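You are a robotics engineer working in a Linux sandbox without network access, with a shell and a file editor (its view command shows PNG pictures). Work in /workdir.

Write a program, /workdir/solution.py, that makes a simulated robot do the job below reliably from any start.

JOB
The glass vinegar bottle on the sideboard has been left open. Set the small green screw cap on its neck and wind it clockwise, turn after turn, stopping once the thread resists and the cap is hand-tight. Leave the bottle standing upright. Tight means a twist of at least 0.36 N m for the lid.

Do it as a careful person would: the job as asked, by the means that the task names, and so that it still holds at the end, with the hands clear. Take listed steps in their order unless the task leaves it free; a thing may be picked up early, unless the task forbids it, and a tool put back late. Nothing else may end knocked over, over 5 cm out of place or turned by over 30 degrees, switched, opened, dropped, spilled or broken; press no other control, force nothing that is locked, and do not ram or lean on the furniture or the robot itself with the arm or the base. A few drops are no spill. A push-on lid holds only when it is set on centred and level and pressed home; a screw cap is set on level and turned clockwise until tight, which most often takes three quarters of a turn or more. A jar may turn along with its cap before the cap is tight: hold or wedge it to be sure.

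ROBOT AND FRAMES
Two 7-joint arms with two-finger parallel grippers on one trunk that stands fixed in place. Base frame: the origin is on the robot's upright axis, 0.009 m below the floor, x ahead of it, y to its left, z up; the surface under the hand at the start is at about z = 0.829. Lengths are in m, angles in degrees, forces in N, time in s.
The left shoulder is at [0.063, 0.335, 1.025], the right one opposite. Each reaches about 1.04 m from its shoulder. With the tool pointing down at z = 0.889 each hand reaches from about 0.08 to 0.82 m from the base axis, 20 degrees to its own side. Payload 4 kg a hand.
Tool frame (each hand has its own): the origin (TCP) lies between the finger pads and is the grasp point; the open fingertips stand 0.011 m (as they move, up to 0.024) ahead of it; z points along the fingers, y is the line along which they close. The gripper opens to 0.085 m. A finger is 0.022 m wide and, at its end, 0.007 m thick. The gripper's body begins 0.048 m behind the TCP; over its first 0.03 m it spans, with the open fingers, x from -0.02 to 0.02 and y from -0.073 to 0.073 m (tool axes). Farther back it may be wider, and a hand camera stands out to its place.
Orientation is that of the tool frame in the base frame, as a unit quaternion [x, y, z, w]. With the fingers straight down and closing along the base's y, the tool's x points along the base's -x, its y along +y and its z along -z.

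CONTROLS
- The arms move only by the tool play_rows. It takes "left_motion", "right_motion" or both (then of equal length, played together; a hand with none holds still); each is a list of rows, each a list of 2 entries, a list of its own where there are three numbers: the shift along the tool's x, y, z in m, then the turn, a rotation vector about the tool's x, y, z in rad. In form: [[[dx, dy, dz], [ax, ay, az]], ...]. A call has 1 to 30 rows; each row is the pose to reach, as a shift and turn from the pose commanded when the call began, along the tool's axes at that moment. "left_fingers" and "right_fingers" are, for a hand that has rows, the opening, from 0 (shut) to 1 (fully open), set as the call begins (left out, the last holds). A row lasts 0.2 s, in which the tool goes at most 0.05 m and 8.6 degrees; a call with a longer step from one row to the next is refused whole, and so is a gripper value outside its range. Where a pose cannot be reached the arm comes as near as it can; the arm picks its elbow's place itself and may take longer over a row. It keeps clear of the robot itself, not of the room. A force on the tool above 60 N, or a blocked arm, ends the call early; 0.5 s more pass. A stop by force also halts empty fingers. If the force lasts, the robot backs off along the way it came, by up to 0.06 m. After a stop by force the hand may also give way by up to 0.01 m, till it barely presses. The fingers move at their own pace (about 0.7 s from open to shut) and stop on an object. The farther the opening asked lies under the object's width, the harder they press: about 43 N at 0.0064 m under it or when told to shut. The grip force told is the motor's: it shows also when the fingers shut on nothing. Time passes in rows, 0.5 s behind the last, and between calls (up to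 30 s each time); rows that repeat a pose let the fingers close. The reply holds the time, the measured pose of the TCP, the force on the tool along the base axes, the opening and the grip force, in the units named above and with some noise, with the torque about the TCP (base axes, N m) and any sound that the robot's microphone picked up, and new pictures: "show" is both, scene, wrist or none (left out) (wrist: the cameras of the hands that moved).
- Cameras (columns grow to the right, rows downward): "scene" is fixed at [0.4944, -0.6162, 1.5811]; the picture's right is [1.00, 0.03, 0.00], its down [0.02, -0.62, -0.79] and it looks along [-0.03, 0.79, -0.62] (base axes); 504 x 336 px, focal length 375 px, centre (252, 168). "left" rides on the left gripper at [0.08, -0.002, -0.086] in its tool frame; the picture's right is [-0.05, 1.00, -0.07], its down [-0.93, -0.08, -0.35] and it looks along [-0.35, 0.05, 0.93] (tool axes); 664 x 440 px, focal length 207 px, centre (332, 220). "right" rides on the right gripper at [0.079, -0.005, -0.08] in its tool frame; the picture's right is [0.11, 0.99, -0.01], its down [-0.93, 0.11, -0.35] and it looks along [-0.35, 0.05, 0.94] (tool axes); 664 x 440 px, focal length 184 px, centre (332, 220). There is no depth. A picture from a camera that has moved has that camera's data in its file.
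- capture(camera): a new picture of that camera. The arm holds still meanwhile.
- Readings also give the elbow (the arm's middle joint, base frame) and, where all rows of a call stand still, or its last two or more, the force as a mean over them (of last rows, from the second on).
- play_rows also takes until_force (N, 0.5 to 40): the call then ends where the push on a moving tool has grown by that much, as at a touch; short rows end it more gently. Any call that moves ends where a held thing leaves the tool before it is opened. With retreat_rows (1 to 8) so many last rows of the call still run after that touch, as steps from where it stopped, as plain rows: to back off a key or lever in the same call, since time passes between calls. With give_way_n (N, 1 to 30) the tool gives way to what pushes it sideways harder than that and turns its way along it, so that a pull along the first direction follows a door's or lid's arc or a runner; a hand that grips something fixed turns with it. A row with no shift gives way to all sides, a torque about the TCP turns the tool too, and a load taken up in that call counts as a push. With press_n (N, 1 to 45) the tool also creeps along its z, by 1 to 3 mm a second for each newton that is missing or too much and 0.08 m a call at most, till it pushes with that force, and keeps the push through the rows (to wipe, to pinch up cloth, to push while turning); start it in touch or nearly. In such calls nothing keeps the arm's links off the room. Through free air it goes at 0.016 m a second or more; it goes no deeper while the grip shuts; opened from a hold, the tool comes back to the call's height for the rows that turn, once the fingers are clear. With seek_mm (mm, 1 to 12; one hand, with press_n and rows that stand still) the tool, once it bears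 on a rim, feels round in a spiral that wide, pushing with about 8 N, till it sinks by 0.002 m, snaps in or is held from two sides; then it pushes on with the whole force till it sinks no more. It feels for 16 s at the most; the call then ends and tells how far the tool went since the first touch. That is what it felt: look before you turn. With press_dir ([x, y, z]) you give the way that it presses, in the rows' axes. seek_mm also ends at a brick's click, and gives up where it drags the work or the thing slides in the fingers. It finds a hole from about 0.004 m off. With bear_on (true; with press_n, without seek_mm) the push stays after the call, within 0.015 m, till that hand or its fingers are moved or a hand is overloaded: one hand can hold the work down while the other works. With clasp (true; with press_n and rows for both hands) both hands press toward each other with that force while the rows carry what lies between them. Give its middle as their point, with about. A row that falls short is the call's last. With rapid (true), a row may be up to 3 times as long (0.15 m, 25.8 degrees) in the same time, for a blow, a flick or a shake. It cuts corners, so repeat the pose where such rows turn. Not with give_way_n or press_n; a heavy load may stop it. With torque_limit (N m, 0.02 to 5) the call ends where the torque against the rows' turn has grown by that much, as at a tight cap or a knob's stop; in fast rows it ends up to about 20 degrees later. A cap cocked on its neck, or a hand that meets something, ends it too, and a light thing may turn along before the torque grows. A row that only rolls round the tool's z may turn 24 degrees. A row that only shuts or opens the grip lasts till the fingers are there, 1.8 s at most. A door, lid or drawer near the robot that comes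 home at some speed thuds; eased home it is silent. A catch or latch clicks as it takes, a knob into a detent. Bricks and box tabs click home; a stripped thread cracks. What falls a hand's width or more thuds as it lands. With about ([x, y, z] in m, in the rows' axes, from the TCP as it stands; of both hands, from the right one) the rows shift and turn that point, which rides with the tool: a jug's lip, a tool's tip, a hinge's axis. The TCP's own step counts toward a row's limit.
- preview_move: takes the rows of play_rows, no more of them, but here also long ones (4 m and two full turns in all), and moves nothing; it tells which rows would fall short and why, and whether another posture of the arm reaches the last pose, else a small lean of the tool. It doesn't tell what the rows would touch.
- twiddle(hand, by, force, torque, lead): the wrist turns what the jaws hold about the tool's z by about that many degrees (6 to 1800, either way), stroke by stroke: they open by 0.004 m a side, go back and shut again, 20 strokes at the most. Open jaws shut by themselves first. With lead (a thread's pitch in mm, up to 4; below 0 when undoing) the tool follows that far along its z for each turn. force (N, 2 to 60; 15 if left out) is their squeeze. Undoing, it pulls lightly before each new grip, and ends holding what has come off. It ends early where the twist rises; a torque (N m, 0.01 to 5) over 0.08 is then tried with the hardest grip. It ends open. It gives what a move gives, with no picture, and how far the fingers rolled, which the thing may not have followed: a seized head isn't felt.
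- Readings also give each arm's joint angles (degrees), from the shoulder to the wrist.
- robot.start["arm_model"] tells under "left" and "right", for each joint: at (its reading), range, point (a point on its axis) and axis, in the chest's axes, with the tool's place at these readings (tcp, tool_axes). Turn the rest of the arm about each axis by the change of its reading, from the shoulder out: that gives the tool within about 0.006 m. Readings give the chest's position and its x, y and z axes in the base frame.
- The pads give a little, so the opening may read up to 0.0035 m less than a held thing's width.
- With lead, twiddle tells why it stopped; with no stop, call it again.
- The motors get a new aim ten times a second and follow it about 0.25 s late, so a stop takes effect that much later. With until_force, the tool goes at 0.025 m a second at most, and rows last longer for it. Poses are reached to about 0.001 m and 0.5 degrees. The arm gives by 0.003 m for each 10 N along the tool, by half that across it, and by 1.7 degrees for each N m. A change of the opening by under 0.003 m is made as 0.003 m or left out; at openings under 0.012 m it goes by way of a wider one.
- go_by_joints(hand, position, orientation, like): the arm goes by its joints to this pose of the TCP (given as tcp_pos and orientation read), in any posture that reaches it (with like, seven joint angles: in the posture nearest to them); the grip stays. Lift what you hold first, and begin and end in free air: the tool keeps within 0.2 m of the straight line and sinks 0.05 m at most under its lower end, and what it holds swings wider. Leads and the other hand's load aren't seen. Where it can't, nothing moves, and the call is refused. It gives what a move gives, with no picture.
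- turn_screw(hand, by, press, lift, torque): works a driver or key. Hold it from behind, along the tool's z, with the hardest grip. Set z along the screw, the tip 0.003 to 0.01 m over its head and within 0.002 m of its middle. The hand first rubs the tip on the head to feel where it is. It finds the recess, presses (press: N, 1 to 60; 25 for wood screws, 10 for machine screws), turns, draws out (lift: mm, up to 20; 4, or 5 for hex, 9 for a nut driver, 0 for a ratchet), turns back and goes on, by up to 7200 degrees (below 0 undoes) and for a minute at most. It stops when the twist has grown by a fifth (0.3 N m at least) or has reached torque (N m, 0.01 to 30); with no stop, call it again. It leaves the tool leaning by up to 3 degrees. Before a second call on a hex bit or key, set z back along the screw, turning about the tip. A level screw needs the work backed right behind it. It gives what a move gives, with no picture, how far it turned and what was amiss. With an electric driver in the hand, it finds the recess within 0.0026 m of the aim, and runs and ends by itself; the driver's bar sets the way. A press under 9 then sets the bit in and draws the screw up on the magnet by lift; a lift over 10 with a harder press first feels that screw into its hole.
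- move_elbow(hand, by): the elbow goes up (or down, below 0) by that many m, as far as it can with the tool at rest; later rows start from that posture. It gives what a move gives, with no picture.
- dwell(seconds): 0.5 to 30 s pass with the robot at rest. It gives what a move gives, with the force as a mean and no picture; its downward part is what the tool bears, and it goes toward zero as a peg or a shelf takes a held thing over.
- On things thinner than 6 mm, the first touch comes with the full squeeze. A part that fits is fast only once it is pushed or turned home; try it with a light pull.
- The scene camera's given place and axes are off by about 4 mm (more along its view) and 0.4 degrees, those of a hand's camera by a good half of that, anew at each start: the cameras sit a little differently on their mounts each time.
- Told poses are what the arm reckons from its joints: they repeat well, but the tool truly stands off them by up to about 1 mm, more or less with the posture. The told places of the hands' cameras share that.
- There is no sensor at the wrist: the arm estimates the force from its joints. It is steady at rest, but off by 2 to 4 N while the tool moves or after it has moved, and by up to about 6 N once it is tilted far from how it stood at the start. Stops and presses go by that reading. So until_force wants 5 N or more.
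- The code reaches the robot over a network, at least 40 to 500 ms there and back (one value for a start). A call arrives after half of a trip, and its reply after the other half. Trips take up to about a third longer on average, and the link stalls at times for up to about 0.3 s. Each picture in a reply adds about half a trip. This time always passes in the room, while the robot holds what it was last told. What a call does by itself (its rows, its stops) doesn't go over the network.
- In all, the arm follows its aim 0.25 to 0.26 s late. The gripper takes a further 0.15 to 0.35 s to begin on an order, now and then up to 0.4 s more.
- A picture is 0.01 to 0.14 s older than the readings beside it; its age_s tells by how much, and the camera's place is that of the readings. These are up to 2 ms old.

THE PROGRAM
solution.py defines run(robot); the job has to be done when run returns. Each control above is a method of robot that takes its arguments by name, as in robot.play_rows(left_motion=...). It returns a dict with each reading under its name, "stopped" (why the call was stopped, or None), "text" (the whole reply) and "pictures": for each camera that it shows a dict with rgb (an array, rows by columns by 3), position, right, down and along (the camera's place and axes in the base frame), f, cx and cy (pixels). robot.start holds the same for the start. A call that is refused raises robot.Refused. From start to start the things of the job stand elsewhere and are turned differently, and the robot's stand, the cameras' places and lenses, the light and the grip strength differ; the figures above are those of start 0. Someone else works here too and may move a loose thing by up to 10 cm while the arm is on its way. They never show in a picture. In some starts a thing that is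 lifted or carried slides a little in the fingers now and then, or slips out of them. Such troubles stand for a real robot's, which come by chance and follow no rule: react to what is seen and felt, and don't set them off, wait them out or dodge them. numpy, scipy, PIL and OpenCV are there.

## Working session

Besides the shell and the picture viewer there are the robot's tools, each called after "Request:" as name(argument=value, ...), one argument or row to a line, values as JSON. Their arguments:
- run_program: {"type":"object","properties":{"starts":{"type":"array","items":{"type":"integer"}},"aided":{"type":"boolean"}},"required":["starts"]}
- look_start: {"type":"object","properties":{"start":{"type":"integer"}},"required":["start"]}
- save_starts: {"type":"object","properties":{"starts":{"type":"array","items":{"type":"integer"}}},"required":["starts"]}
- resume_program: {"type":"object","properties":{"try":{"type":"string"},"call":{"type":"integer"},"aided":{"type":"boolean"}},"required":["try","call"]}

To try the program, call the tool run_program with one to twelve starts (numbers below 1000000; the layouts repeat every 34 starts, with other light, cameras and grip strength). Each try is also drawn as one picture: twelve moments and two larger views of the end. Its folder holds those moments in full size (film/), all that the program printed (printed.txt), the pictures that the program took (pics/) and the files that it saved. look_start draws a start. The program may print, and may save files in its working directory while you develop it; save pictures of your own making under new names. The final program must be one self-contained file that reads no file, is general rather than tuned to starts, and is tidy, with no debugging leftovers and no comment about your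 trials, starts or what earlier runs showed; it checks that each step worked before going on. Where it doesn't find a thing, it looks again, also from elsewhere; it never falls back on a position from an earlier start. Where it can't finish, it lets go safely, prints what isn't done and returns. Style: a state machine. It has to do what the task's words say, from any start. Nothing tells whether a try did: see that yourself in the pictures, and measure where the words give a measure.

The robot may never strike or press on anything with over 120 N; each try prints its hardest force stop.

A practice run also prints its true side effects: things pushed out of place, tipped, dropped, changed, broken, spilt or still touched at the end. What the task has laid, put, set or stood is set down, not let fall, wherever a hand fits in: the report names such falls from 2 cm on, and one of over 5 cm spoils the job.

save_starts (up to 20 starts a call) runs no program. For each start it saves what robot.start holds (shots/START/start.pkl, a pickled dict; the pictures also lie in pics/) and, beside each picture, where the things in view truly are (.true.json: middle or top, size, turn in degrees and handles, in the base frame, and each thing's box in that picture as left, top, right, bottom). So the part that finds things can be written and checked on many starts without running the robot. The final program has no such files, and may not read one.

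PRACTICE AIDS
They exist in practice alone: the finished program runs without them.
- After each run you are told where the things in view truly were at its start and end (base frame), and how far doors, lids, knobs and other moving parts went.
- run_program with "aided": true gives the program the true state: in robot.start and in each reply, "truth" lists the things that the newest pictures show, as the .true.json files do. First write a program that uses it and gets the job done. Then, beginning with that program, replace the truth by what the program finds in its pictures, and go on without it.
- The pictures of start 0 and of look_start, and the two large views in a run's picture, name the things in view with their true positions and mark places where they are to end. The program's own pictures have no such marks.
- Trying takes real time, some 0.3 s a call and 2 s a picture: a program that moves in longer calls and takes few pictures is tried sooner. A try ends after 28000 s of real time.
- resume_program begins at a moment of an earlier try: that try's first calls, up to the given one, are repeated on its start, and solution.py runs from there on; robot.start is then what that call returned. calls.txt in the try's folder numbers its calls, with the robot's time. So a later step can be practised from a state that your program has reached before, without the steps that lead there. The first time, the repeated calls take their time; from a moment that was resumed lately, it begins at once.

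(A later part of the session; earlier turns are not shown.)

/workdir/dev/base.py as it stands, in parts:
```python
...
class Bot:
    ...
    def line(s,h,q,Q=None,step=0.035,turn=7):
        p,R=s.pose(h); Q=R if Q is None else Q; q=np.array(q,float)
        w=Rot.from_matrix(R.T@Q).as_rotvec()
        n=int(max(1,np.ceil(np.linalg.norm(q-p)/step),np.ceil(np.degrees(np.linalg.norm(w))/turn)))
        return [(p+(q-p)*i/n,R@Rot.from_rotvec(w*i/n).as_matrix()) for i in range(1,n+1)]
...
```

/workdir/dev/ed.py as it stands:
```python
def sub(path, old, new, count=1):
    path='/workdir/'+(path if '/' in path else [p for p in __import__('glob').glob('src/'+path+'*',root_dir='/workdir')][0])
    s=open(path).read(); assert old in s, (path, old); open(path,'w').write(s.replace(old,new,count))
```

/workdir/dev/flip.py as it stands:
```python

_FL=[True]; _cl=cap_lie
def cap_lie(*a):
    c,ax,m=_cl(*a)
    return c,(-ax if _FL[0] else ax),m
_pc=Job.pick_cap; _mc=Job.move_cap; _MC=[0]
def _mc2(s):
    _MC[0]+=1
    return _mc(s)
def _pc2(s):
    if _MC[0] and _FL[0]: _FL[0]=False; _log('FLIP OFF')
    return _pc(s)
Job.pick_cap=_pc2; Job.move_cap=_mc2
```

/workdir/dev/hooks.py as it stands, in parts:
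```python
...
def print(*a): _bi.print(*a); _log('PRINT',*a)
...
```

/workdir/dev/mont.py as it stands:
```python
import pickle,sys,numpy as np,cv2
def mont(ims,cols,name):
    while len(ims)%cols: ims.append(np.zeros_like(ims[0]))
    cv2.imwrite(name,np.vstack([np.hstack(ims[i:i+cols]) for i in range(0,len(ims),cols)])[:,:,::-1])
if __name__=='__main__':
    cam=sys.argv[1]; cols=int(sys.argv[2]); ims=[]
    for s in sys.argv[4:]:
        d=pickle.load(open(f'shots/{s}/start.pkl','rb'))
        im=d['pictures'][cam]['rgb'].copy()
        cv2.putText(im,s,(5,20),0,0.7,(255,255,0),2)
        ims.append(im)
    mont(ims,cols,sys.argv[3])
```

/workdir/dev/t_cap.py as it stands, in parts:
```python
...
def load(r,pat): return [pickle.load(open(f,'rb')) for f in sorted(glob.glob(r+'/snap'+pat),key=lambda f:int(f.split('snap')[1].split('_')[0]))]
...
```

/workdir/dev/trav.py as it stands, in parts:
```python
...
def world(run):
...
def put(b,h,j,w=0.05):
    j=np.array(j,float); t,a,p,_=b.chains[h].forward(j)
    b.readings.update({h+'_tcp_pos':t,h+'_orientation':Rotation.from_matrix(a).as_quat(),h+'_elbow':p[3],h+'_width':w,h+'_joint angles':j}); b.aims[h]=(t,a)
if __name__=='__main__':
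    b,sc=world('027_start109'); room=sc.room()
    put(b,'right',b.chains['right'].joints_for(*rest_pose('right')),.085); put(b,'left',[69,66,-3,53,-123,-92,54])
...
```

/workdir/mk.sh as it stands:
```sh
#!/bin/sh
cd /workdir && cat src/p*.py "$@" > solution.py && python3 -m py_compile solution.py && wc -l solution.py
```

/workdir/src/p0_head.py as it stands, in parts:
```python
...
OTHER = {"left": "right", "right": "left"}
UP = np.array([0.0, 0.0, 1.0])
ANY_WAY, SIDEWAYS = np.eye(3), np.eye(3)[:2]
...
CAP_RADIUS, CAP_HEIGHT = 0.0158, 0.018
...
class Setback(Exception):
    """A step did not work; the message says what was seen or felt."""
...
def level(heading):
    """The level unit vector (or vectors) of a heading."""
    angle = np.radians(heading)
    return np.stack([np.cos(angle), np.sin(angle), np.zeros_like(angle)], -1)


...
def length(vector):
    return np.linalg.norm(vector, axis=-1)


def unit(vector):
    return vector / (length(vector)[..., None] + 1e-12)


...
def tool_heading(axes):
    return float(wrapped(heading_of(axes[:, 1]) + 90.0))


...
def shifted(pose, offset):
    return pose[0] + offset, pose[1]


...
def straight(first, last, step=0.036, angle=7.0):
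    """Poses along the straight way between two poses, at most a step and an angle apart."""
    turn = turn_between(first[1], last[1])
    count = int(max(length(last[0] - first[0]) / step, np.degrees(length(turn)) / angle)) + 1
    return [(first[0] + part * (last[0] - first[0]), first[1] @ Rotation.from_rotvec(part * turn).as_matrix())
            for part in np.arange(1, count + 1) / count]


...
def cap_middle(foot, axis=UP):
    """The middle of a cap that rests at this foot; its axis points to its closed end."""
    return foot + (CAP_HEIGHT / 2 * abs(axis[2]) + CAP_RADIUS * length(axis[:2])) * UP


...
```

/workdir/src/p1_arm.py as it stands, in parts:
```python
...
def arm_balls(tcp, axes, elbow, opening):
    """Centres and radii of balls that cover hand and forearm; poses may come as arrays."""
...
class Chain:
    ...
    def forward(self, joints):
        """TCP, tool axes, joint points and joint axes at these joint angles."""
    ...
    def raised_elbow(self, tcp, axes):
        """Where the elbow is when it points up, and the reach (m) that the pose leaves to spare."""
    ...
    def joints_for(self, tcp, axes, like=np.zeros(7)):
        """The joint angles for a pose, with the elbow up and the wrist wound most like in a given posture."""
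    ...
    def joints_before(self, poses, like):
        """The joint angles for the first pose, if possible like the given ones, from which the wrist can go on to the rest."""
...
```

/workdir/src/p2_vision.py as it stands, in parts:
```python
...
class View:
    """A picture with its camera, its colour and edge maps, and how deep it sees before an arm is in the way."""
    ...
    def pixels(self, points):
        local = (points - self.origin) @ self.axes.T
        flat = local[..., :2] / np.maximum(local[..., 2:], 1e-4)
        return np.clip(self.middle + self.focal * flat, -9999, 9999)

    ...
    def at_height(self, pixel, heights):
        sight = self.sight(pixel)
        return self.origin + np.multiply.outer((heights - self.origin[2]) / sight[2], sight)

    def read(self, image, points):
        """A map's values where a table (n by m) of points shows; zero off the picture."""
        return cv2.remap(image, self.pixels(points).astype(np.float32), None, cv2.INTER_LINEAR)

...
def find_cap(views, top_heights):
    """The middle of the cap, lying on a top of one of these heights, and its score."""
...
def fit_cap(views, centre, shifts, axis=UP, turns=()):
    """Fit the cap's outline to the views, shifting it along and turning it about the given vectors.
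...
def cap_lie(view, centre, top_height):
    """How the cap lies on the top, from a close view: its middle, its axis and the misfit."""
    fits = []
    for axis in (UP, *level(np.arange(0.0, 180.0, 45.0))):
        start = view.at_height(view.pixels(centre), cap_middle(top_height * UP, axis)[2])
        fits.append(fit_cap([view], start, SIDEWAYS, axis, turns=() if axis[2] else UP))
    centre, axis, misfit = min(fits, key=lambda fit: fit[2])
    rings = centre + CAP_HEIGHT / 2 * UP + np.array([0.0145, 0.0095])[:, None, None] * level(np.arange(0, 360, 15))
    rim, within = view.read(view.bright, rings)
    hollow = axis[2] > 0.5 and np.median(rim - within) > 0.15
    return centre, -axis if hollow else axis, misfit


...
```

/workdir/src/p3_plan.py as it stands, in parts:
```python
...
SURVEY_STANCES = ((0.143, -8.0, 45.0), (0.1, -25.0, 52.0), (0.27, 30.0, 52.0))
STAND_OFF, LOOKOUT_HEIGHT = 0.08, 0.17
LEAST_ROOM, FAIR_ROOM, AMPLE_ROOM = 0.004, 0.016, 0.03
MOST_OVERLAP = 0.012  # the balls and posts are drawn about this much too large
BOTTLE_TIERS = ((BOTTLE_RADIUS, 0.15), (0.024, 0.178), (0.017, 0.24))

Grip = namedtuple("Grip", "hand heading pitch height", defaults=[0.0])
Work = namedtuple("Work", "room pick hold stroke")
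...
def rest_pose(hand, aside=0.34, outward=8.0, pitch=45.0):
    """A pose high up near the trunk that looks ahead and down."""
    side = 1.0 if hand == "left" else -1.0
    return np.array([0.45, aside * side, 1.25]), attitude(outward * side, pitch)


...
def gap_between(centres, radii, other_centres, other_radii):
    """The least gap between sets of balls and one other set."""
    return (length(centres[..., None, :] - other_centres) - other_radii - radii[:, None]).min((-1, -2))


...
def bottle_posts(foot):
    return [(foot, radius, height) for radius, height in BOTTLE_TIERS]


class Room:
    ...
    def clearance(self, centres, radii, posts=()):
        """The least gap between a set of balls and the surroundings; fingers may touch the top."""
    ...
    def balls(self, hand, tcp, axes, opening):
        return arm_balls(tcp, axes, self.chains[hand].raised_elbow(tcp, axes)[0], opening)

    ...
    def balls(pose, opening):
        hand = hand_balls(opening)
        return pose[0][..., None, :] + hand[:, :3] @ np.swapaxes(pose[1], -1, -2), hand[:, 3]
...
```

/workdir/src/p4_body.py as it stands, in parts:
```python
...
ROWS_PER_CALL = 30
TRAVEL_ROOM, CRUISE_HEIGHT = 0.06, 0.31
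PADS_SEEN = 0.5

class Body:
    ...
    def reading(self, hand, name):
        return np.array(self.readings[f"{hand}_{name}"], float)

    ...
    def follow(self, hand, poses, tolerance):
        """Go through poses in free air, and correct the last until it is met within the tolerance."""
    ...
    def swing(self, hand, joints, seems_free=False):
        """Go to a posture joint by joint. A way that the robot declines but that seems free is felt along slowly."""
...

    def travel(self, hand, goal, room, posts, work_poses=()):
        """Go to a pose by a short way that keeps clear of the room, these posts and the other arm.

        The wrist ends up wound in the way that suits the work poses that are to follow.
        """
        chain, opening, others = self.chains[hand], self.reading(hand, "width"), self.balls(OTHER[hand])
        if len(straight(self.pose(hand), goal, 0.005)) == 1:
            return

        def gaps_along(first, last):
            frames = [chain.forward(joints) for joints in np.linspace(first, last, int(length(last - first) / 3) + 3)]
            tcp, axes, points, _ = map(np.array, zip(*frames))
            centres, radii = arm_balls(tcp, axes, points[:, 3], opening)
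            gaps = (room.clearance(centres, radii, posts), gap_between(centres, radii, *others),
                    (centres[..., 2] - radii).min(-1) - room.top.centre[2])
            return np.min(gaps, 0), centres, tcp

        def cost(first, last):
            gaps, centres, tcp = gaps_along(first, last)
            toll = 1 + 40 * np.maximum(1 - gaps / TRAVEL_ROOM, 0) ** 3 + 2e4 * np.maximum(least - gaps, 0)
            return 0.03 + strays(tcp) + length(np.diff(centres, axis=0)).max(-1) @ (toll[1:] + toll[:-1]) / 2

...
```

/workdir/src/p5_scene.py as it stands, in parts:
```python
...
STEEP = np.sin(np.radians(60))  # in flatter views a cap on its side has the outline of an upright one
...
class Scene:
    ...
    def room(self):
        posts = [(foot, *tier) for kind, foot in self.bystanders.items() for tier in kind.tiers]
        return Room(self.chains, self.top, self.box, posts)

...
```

```bash
cd /workdir && python3 - <<'EOF'
s=open('src/p4_body.py').read()
i=s.index('    def travel(self')
s=s[:i]+'''    def travel(self, hand, goal, room, posts, work_poses=()):
        """Go to a pose by a short way that keeps clear of the room, these posts and the other arm.

        The wrist ends up wound in the way that suits the work poses that are to follow.
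        """
        if len(straight(self.pose(hand), goal, 0.005)) == 1:
            return
        now = self.reading(hand, "joint angles")
        router = Router(room, posts, hand, self.reading(hand, "width"), self.balls(OTHER[hand]))
        for joints in router.way(now, self.chains[hand].joints_before([goal, *work_poses], now)):
            self.swing(hand, joints, seems_free=True)


'''
s=s.replace('TRAVEL_ROOM, CRUISE_HEIGHT = 0.06, 0.31\n','')
open('src/p4_body.py','w').write(s)
s=open('src/p3_plan.py').read().rstrip()+'''


class Router:
    """Finds ways for one arm that keep clear of the room, some more posts and the other arm."""

    def __init__(self, room, posts, hand, opening, other_arm):
        self.room, self.posts, self.hand, self.opening, self.other_arm = room, posts, hand, opening, other_arm
        self.chain, self.floor = room.chains[hand], room.top.centre[2]

    def sweep(self, first, last):
        """The gaps and step lengths from one posture to another, and whether the hand strays from the line."""
        postures = np.linspace(first, last, int(length(last - first) / 3) + 3)
        tcp, axes, points, _ = map(np.array, zip(*map(self.chain.forward, postures)))
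        centres, radii = arm_balls(tcp, axes, points[:, 3], self.opening)
        gaps = (self.room.clearance(centres, radii, self.posts), gap_between(centres, radii, *self.other_arm),
                (centres[..., 2] - radii).min(-1) - self.floor)
        aside = length(np.cross(tcp - tcp[0], unit(tcp[-1] - tcp[0])))
        strays = aside.max() > 0.18 or tcp[:, 2].min() < tcp[[0, -1], 2].min() - 0.04
        return np.min(gaps, 0), length(np.diff(centres, axis=0)).max(-1), strays

    def cost(self, first, last, least):
        gaps, steps, strays = self.sweep(first, last)
        toll = 1 + 40 * np.maximum(1 - gaps / TRAVEL_ROOM, 0) ** 3 + 2e4 * np.maximum(least - gaps, 0)
        return 0.03 + strays + steps @ (toll[1:] + toll[:-1]) / 2

    def stops_over(self, posture):
        """Postures with the hand raised and drawn back."""
        pose = self.chain.forward(posture)[:2]
        rise = max(self.floor + CRUISE_HEIGHT - pose[0][2], 0.06)
        stops = [shifted(pose, part * rise * UP - back * level(tool_heading(pose[1])))
                 for part, back in ((0.5, 0), (1, 0), (0.5, 0.06), (1, 0.1), (1.5, 0.05))]
        return [self.chain.joints_for(*stop, posture) for stop in stops if self.chain.raised_elbow(*stop)[1] > 0]

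    def stops_among(self, postures, count=20):
        """Free postures, scattered by chance among the given ones."""
        starts, ends = CHANCE.choice(postures, (2, 10 * count))
        drawn = starts + CHANCE.random(starts.shape) * (ends - starts) + CHANCE.normal(0, 12, starts.shape)
        drawn = np.clip(drawn, *(0.9 * self.chain.limits.T))
        return [joints for joints in drawn if self.sweep(joints, joints)[0][0] > AMPLE_ROOM][:count]

    def cheapest(self, postures, least):
        """The cheapest chain of postures that leads from the first of them to the second."""
        costs = [[self.cost(first, last, least) if i < j else 0 for j, last in enumerate(postures)]
                 for i, first in enumerate(postures)]
        after, way = dijkstra(np.array(costs), directed=False, indices=1, return_predecessors=True)[1], [0]
        while way[-1] != 1:
            way.append(after[way[-1]])
        return [postures[index] for index in way]

    def way(self, first, last):
        """The postures to go through, after the first and up to the last."""
        gaps, _, strays = self.sweep(first, last)
        if not strays and gaps.min() > min(gaps[0], gaps[-1], TRAVEL_ROOM) - 0.003 and gaps[-1] > -MOST_OVERLAP:
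            return [last]
        least = min(gaps[0], max(gaps[-1], -MOST_OVERLAP), FAIR_ROOM)
        postures = [first, last, self.chain.joints_for(*rest_pose(self.hand)),
                    *self.stops_over(first), *self.stops_over(last)]
        for _ in range(2):
            way = self.cheapest(postures, least)
            if min(self.sweep(*leg)[0].min() for leg in zip(way, way[1:])) > min(least - 0.005, 0):
                return way[1:]
            postures += self.stops_among(postures)
        raise Setback(f"there is no free way for the {self.hand} arm")


'''
s=s.replace('''LEAST_ROOM, FAIR_ROOM, AMPLE_ROOM = 0.004, 0.016, 0.03
''','''LEAST_ROOM, FAIR_ROOM, AMPLE_ROOM, TRAVEL_ROOM = 0.004, 0.016, 0.03, 0.06
''').replace("STAND_OFF, LOOKOUT_HEIGHT = 0.08, 0.17","STAND_OFF, LOOKOUT_HEIGHT, CRUISE_HEIGHT = 0.08, 0.17, 0.31").replace('''(0.017, 0.24))
''','''(0.017, 0.24))
CHANCE = np.random.default_rng(0)
''')
open('src/p3_plan.py','w').write(s)
s=open('src/p2_vision.py').read().replace("np.arange(0.0, 180.0, 45.0)","np.arange(0.0, 360.0, 30.0)")
open('src/p2_vision.py','w').write(s)
EOF
cd dev && cat > t1.py <<'EOF'
from trav import *
b,sc=world('027_start109'); room=sc.room(); print(b.chains['left'].limits.T)
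put(b,'right',b.chains['right'].joints_for(*rest_pose('right')),.085); put(b,'left',[69,66,-3,53,-123,-92,54])
now=b.reading('left','joint angles'); R=Router(room,bottle_posts(sc.bottle),'left',.05,b.balls('right'))
for goal in (b.chains['left'].joints_before([rest_pose('left')],now),np.array([70,67,2,52,53,89,-124.])):
  for i in range(3):
    t=time.time()
    try:
        w=[now]+R.way(now,goal); print([x.round().astype(int).tolist() for x in w[1:-1]],[(round(R.sweep(*l)[0].min(),3),int(R.sweep(*l)[2])) for l in zip(w,w[1:])],round(time.time()-t))
    except Setback as e: print(e,time.time()-t)
for f in sorted(glob.glob('../runs/027_start109/snap*cap.pkl')):
    d=pickle.load(open(f,'rb')); v=View(d['pic'],[]); c=find_cap([v],[.8216])[0]; t=time.time(); r=cap_lie(v,c,.8216); print(f[21:27],d['truth']['cap']['tilt'],r[1].round(2),'%.2f'%(1000*r[2]),end='; ')
EOF
python3 t1.py
```

```text
[[-175. -126. -175.    2. -175. -117. -175.]
 [ 175.  126.  175.  145.  175.  117.  175.]]
[[65, 38, -7, 71, -140, -105, 59], [13, -15, 2, 107, -2, 42, -15]] [(np.float64(0.05), 0), (np.float64(0.043), 1), (np.float64(0.13), 0)] 2
[[70, 58, 0, 48, -124, -99, 66], [29, 22, -1, 108, -17, -102, 53]] [(np.float64(0.05), 0), (np.float64(0.06), 0), (np.float64(0.064), 0)] 2
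[[75, 40, 7, 107, -70, -83, -1]] [(np.float64(0.05), 0), (np.float64(0.079), 0)] 2
[[75, 62, 0, 38, -125, -106, 68], [96, 67, 25, 39, -68, -31, 6], [82, 69, 0, 21, 66, -18, -103], [78, 60, 11, 40, 51, 88, -132]] [(np.float64(0.05), 0), (np.float64(0.044), 0), (np.float64(0.055), 0), (np.float64(0.044), 0), (np.float64(0.039), 0)] 2
[[43, 1, 3, 90, -78, -93, 44], [24, -19, 8, 86, -71, 56, 54], [77, 50, 21, 63, 55, 84, -70]] [(np.float64(0.05), 0), (np.float64(0.142), 0), (np.float64(0.055), 0), (np.float64(0.039), 0)] 2
[[85, 56, -8, 62, -134, -98, 43], [6, -19, 0, 101, 12, 55, -17]] [(np.float64(0.05), 0), (np.float64(0.037), 1), (np.float64(0.039), 0)] 2
snap06 0 [0. 0. 1.] 0.13; snap07 0 [0. 0. 1.] 0.20; snap08 0 [0. 0. 1.] 0.21; snap09 90 [0.78 0.63 0.  ] 0.12; snap10 90 [0.78 0.63 0.  ] 0.12; snap11 179 [-0. -0. -1.] 0.18; snap12 179 [-0. -0. -1.] 0.20; snap13 179 [-0.85  0.52  0.  ] 0.27; snap14 90 [-0.77 -0.64  0.  ] 0.16; snap15 90 [-0.77 -0.64  0.  ] 0.11; snap16 90 [-0.77 -0.64  0.  ] 0.21; snap17 90 [-0.77 -0.64  0.  ] 0.14; snap18 90 [-0.77 -0.64  0.  ] 0.14; snap19 90 [-0.77 -0.64  0.  ] 0.14; snap20 90 [-0.77 -0.64  0.  ] 0.08; 
```

```bash
cd /workdir/dev && cat > t2.py <<'EOF'
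from lib import *
import sys
from multiprocessing import Pool
def one(f):
    d=pickle.load(open(f,'rb')); v=View(d['pic'],[]); T=d['truth']
    if 'cap' not in T or 'bottle' not in T: return
    z=T['bottle']['foot_top_z'][0]; c=find_cap([v],[z])[0]
    if c is None or unit(v.origin-c)[2]<STEEP: return
    F=[]
    for axis in (UP,-UP,*level(np.arange(0.,360,45))):
        F.append(fit_cap([v],v.at_height(v.pixels(c),cap_middle(z*UP,axis)[2]),SIDEWAYS,axis,turns=() if axis[2] else UP))
    m=[1000*x[2] for x in F]
    rings=F[0][0]+CAP_HEIGHT/2*UP+np.array([0.0145,0.0095])[:,None,None]*level(np.arange(0,360,15)); rim,wi=v.read(v.bright,rings)
    return f[8:27],T['cap']['tilt'],np.degrees(np.arcsin(unit(v.origin-c)[2])),m[0],m[1],min(m[2:]),np.median(rim-wi)
fs=sum([sorted(glob.glob('../runs/%s*/snap*_%s.pkl'%(a,b))) for a in sys.argv[1:] for b in('pick_cap','move_cap')],[])
cv2.setNumThreads(0)
R=[r for r in Pool(4).map(one,fs) if r]
for lo,hi in((0,20),(70,110),(160,181)):
    Q=[r for r in R if lo<=r[1]<hi]
    if not Q: continue
    A=np.array([r[2:] for r in Q]); ratio=A[:,3]/A[:,1:3].min(1)
    print('tilt',lo,len(Q),'elev',A[:,0].min().round(),A[:,0].max().round(),'side/flat',np.percentile(ratio,[0,5,50,95,100]).round(2),'up/inv',np.percentile(A[:,1]/A[:,2],[0,50,100]).round(2),'hollow',np.percentile(A[:,4],[0,50,100]).round(2))
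    for i in np.argsort(ratio*(-1 if lo==70 else 1))[:3]: print('   ',Q[i][0],A[i].round(2))
EOF
python3 t2.py 02
```

```text
tilt 0 88 elev 64.0 88.0 side/flat [1.06 1.41 2.99 5.67 6.36] up/inv [0.46 0.86 1.49] hollow [-0.28 -0.07  0.03]
    023_start113/snap09 [7.65e+01 3.40e-01 4.20e-01 3.60e-01 3.00e-02]
    027_start109/snap08 [ 7.414e+01  2.100e-01  2.100e-01  2.600e-01 -1.000e-02]
    021_start114/snap24 [ 6.508e+01  2.900e-01  2.900e-01  3.800e-01 -3.000e-02]
tilt 70 9 elev 64.0 74.0 side/flat [0.12 0.13 0.15 0.22 0.25] up/inv [0.98 1.03 1.15] hollow [-0.13 -0.09  0.07]
    027_start109/snap16 [63.7   0.8   0.79  0.2  -0.09]
    027_start109/snap14 [63.54  0.93  0.9   0.16 -0.09]
    027_start109/snap10 [7.365e+01 7.500e-01 6.900e-01 1.200e-01 7.000e-02]
tilt 160 3 elev 65.0 85.0 side/flat [1.29 1.35 1.9  2.08 2.11] up/inv [0.95 1.01 1.09] hollow [0.4  0.55 0.59]
    027_start109/snap13 [72.81  0.33  0.3   0.38  0.59]
    027_start109/snap11 [84.92  0.19  0.18  0.35  0.4 ]
    027_start109/snap12 [64.53  0.2   0.21  0.42  0.55]
```

```bash
cd /workdir && PYTHONPATH=dev python3 - <<'EOF'
from ed import sub
sub('p2',"np.arange(0.0, 360.0, 30.0))):","np.arange(0.0, 360.0, 45.0))):")
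sub('p2',"""    centre, axis, misfit = min(fits, key=lambda fit: fit[2])
""","""    flat, on_side = fits[0], min(fits[1:], key=lambda fit: fit[2])
    centre, axis, misfit = on_side if on_side[2] < 0.6 * flat[2] else flat
""")
EOF
./mk.sh dev/hooks.py dev/flip.py
```

```text
1666 solution.py
```

Request:
run_program(
  starts=[109,103,129,114],
  aided=true,
)

```text
start 109: the program ran to its end; ended at 464 s after 287 calls; force stops 0; side effects: none; picture: runs/028_start109/film.png
truly, at the start (base frame, m): condiment bottle middle [0.674, 0.16, 0.938], turned -18.0 degrees; lid middle [0.572, 0.275, 1.031], turned 39.0 degrees; cereal bowl middle [0.385, 0.209, 0.855], turned 72.0 degrees; small spray bottle trigger middle [0.528, 0.435, 1.002], turned to -0.0 degrees (shut 0.0, open 20.0); lid middle [0.481, -0.198, 0.83], turned 84.0 degrees; water bottle middle [0.572, 0.275, 0.928], turned 39.0 degrees; small spray bottle middle [0.512, 0.409, 0.934], turned -122.0 degrees
truly, at the end (base frame, m): condiment bottle middle [0.674, 0.16, 0.938], turned -17.0 degrees; lid middle [0.572, 0.275, 1.031], turned 39.0 degrees; box lid middle [0.493, -0.485, 0.928], turned -78.0 degrees; lid middle [0.674, 0.16, 1.049], turned -87.0 degrees; small spray bottle middle [0.512, 0.409, 0.934], turned -122.0 degrees; water bottle middle [0.572, 0.275, 0.928], turned 39.0 degrees; shoe box middle [0.493, -0.485, 0.882], turned -78.0 degrees; cereal bowl middle [0.385, 0.209, 0.855], turned 72.0 degrees
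truly, parts that move: small spray bottle trigger turns from 0 (shut) to 20 (open) degrees: -0 at the start, -0 to -0 on the way, -0 at the end; top sideboard drawer slides from 0 (shut) to 308 (open) mm: 0 at the start, 0 to 0 on the way, 0 at the end; middle sideboard drawer slides from 0 (shut) to 308 (open) mm: 0 at the start, 0 to 0 on the way, 0 at the end
The cap is wound on by 341 degrees, to a twist of 0.65 N m.

start 103: the program ran to its end; ended at 551 s after 341 calls; force stops 0; side effects: none; picture: runs/028_start103/film.png
truly, at the start (base frame, m): condiment bottle middle [0.867, -0.036, 0.934], turned -110.0 degrees; box lid middle [0.545, -0.365, 0.925], turned -130.0 degrees
truly, at the end (base frame, m): condiment bottle middle [0.867, -0.036, 0.934], turned -109.0 degrees; box lid middle [0.545, -0.365, 0.925], turned -130.0 degrees; shoe box middle [0.545, -0.365, 0.878], turned -130.0 degrees
truly, parts that move: top sideboard drawer slides from 0 (shut) to 308 (open) mm: 0 at the start, 0 to 0 on the way, 0 at the end; middle sideboard drawer slides from 0 (shut) to 308 (open) mm: 0 at the start, 0 to 0 on the way, 0 at the end
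HOLD_BOTTLE: the right arm stopped (right hand): the held thing left the tool; the commanded pose is now the measured one
The cap is wound on by 292 degrees, to a twist of 0.79 N m.

start 129: the program ran to its end; ended at 965 s after 444 calls; force stops 0; side effects: none; picture: runs/028_start129/film.png
truly, at the start (base frame, m): condiment bottle middle [0.688, 0.464, 0.931], turned -147.0 degrees; box lid middle [0.55, 0.063, 0.921], turned -84.0 degrees; shoe box middle [0.55, 0.063, 0.874], turned -84.0 degrees
truly, at the end (base frame, m): condiment bottle middle [0.693, 0.462, 0.931], turned -144.0 degrees; lid middle [0.693, 0.462, 1.042], turned -166.0 degrees; rolled socks middle [0.56, -0.349, 0.897], turned -95.0 degrees; rolled socks middle [0.551, -0.458, 0.884], turned 115.0 degrees; box lid middle [0.55, 0.063, 0.921], turned -84.0 degrees
truly, parts that move: top sideboard drawer slides from 0 (shut) to 308 (open) mm: 0 at the start, 0 to 0 on the way, 0 at the end
MOVE_CAP: the left arm stopped in row 7 (left hand): the held thing left the tool; the commanded pose is now the measured one
PICK_CAP: there is no free way for the left arm
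MOVE_CAP: the left arm stopped in row 2 (left hand): the held thing left the tool; the commanded pose is now the measured one
MOVE_CAP: the left arm stopped (left hand): the held thing left the tool; the commanded pose is now the measured one
The cap is wound on by 270 degrees, to a twist of 0.63 N m.

start 114: the program ran to its end; ended at 431 s after 213 calls; force stops 0; side effects: none; picture: runs/028_start114/film.png
truly, at the start (base frame, m): condiment bottle middle [0.975, 0.092, 0.929], turned -122.0 degrees; box lid middle [0.561, -0.203, 0.92], turned -113.0 degrees; shoe box middle [0.561, -0.203, 0.873], turned -113.0 degrees
truly, at the end (base frame, m): condiment bottle middle [0.952, 0.104, 0.929], turned -122.0 degrees; lid middle [0.578, -0.242, 0.946], turned 92.0 degrees; box lid middle [0.562, -0.199, 0.92], turned -113.0 degrees; shoe box middle [0.562, -0.199, 0.873], turned -113.0 degrees
truly, parts that move: top sideboard drawer slides from 0 (shut) to 308 (open) mm: 0 at the start, 0 to 0 on the way, 0 at the end; small spray bottle trigger turns from 0 (shut) to 20 (open) degrees: -0 at the start, -0 to -0 on the way, -0 at the end; middle sideboard drawer slides from 0 (shut) to 308 (open) mm: 0 at the start, 0 to 0 on the way, 0 at the end
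MOVE_CAP: the right arm stopped in row 15 (right hand): the arm was blocked (hand on something outside); the commanded pose is now the measured one
PUT_CAP_BACK: the right arm stopped in row 19 (right hand): the held thing left the tool; the commanded pose is now the measured one
SURVEY: the cap is not in sight
SURVEY: the cap is not in sight
SURVEY: the cap is not in sight
SURVEY: the cap is not in sight
SURVEY: the cap is not in sight
SURVEY: the cap is not in sight
SURVEY: the cap is not in sight
Not done: the cap is not on the bottle.
Not done: the bottle is not back in its place.
```

```bash
cd /workdir && dev/sm 028; grep -B14 -m1 -A1 "blocked" runs/028_start114/log.txt | grep -vE 'fit_cap|find_cap' | sed 's/, /,/g' | cut -c1-150; grep -E "plan_cap_move|find_slab|better_place" runs/028_start114/log.txt | head; grep -B8 -m1 "no free way" runs/028_start129/log.txt | sed 's/, /,/g' | cut -c1-150
```

```text
103 L1 surv pc mc mc pc mc mc pc hb ch surv pc mc mc mc mc pc hb sc wind lg rb chec seat [16] ref 0 F9 elb 108 [0.0, 0.62, 0.54, 0.79]
109 L7 surv pc mc mc pc mc mc pc hb sc wind lg rb chec seat [14] ref 0 F9 elb 98 [0.0, 0.42, 0.61, 0.65]
114 L12 surv mb pc mc ch pcb ch surv ch surv ch surv ch surv ch surv ch surv ch surv ch surv seat [] ref 1 F5 elb 115 
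129 L27 surv pc mc ch surv mc mc mc pc ch surv mb pc mc mc ch surv pc mc mc mc mc mc ch surv mc mc pc hb sc wind lg rb chec seat [16] ref 6 F11 elb 284 [0.0, 0.04, 0.35, 0.55, 0.63]
  > cap_lie [0.7888,-0.0279,0.822] axis [0.0,0.0,1.0] misfit 0.16 err [0.8,-0.9,0.0]
  #44 t102 R 2  [0.7788,-0.0214,0.8353] hd -34.8 p 30.1 w 50.4 F [-0.2,1.5,-2.3] elb 4 sp 47 [44,74,4,45,64,64,-110]
  #45 t104 R 1 {'right_fingers': 0.0} [0.7787,-0.0213,0.8354] hd -34.8 p 30.1 w 31.1 F [-0.3,1.4,-2.4] elb 4 sp 47 [44,74,4,45,64,64,-110]
  #46 t106 R 4  [0.7788,-0.0214,0.8755] hd -34.8 p 30.1 w 31.1 F [-2.7,0.7,-3.1] elb 3 sp 48 [44,70,4,46,63,66,-107]
  #47 t108 R 0  [0.7299,0.0125,0.9994] hd -34.8 p 30.1 w 31.1 F [-1.7,1.5,-2.7] elb 1 sp 46 [49,60,3,45,59,75,-99]
  #48 t114 R 0  [0.4503,-0.3403,1.2499] hd -8.1 p 45.1 w 31.1 F [-1.8,1.4,-1.9] elb 3 sp 25 [6,-19,0,100,12,55,-17]
  #49 t123 R 0  [0.4817,-0.4747,1.0013] hd 25.0 p 30.0 w 31.1 F [-1.1,0.8,0.8] elb 3 sp 50 [-54,20,1,127,-80,61,142]
  #50 t125 R 0  [0.5355,-0.4486,0.8808] hd 25.2 p 29.9 w 31.1 F [-1.5,0.2,-0.9] elb 11 sp 40 [-46,41,-2,129,-104,56,168]
  #51 t129 R 15  [0.536,-0.4487,0.8746] hd 25.0 p 64.7 w 31.1 F [0.7,0.1,-2.3] elb 115 sp 47 [14,54,43,69,-16,85,49]
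   TEXT stopped in row 15 (right hand): the arm was blocked (hand on something outside); the commanded pose is now the measured one ['the right forear
  cpu 1.7
  > find_slab [0.863, 0.025, 0.814] 43 score 0.68
  > find_slab [0.56, -0.201, 0.939] 66 score 0.47
  > find_slab [0.858, 0.023, 0.816] 43 score 0.72
  > find_slab [0.561, -0.201, 0.941] 66 score 0.46
  > plan_better_place room 25 L-15/20/115 [0.973, 0.091, 0.816] -> L-15/20/115 [0.946, 0.104, 0.816]
  > plan_cap_move room 30 R-35/30/0 [0.788, -0.028, 0.816] -> R25/122/0 [0.523, -0.454, 0.816]
  cpu 1.1
STATE plan #93
  cpu 0.0
  > plan State.PICK_CAP room 16 pick L5/55/0 hold R50/20/95 stroke 40..-5
FLIP OFF
STATE pick_cap #93
  #94 t204 L 1 {'left_fingers': 0.59} [0.5851,0.3682,0.8846] hd -30.4 p 57.9 w 50.0 F [0.8,0.5,1.5] elb 96 sp 9 [19,65,47,46,160,-104,-134]
  cpu 1.3
PRINT PICK_CAP: there is no free way for the left arm
```

View /workdir/runs/028_start114/film.png

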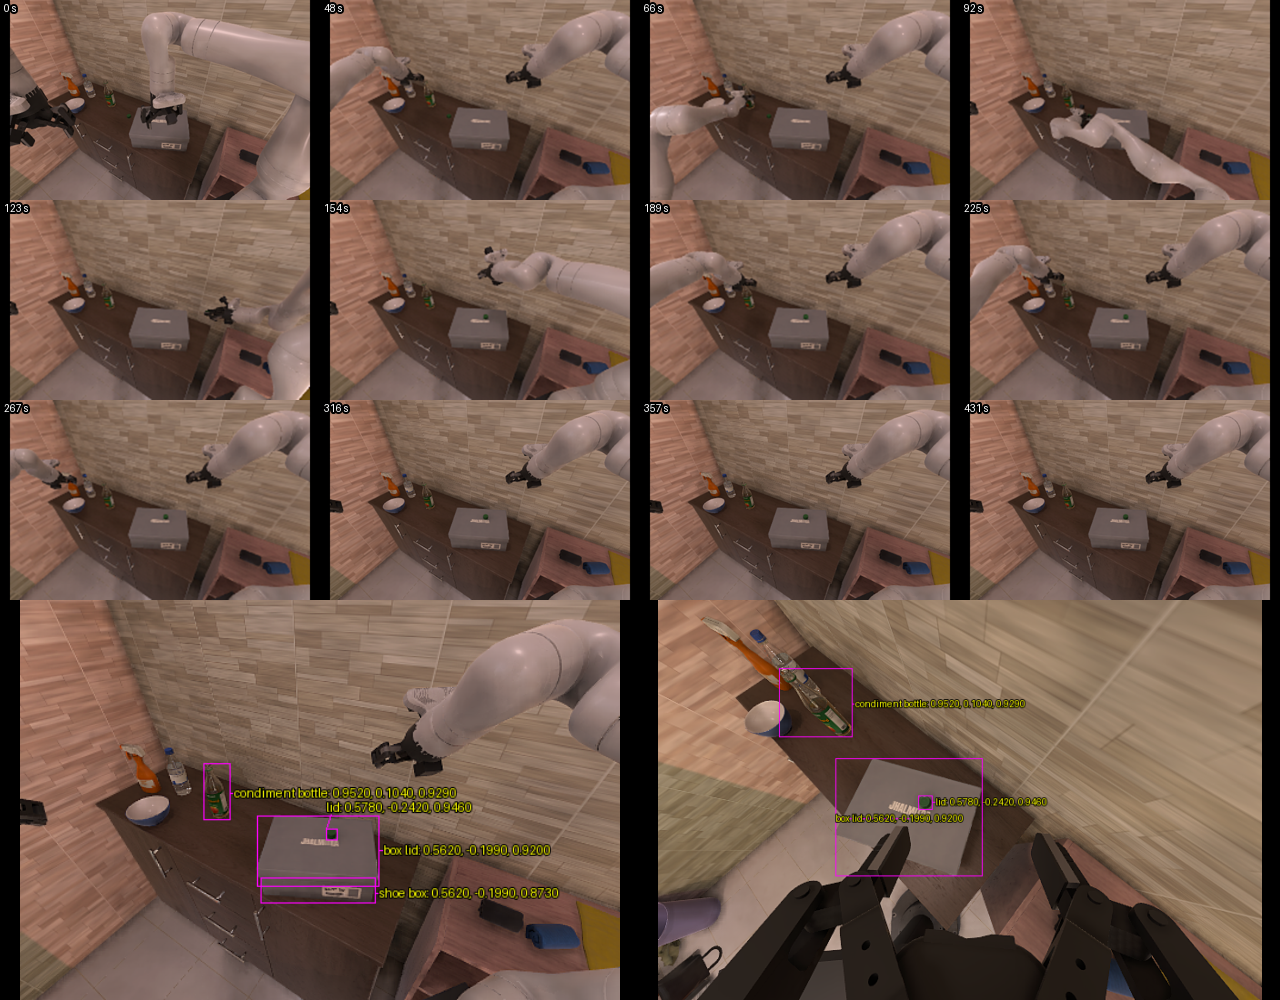

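```bash
cd /workdir && grep -m1 "blocked" runs/028_start114/log.txt | cut -c130-500; python3 - <<'EOF'
import glob,re
for d in sorted(glob.glob('runs/0*')):
    try: L=open(d+'/log.txt').read().split('\n')
    except: continue
    for i,l in enumerate(L):
        if 'TEXT' in l and 'left the tool' in l:
            st=[x for x in L[:i] if x.startswith('STATE')][-1:]
            nx=[x for x in L[i:] if '.pkl [' in x][3:4]
            print(d[5:],st and st[0][6:16],re.search(r'\[0\.[^]]*\]',L[i-1]).group(0) if re.search(r'\[0\.[^]]*\]',L[i-1]) else '',nx and nx[0].split('.pkl')[1][:32],l.split("measured one")[-1][:60])
EOF
grep -h "REFUSED" runs/028*/log.txt | cut -c1-170 | sort | uniq -c | sort -rn | head -5
```

```text
ne ['the right forearm leant on something, up to 45 N', 'stops so far: 1', 'stopped in row 15 (right hand): the arm was blocked (hand on something outside); the commanded pose is now the measured one']
015_start4 hold_bottl [0.5767, 0.8221, 1.0686]  [0.668, 0.876, 0.826] tilt 0 ya ']
015_start4 recover #5 [0.6358, 0.7796, 1.2102] [] ']
016_start4 pick_cap # [0.5099, 0.4977, 0.8451]  [0.508, 0.496, 0.826] tilt 0 ya ']
016_start4 pick_cap # [0.5101, 0.4975, 0.8441]  [0.508, 0.496, 0.826] tilt 0 ya ']
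016_start4 pick_cap # [0.5109, 0.4969, 0.8436] [] ']
020_start102 hold_bottl [0.5441, -0.0837, 1.0388]  [0.396, 0.103, 0.845] tilt 90 y ']
021_start102 pick_cap # [0.5362, -0.1902, 0.8963]  [0.546, -0.2, 0.838] tilt 0 yaw ']
023_start114 hold_bottl [0.7939, -0.002, 1.0869]  [0.634, 0.051, 0.822] tilt 0 ya ']
028_start103 hold_bottl [0.6503, -0.1351, 0.9736]  [0.653, -0.087, 0.99] tilt 0 ya ']
028_start114 put_cap_ba [0.5777, -0.2272, 1.2492]  [0.578, -0.242, 0.946] tilt 0 y ']
028_start129 move_cap # [0.5282, 0.53, 0.9973]  [0.57, 0.572, 0.823] tilt 0 yaw ']
028_start129 move_cap # [0.5495, 0.5937, 0.8884]  [0.544, 0.579, 0.87] tilt 90 ya ']
028_start129 move_cap # [0.5161, 0.6085, 0.9716]  [0.505, 0.61, 0.83] tilt 90 yaw ']
      7    REFUSED go_by_joints was refused: it found no way there; nothing moved
```

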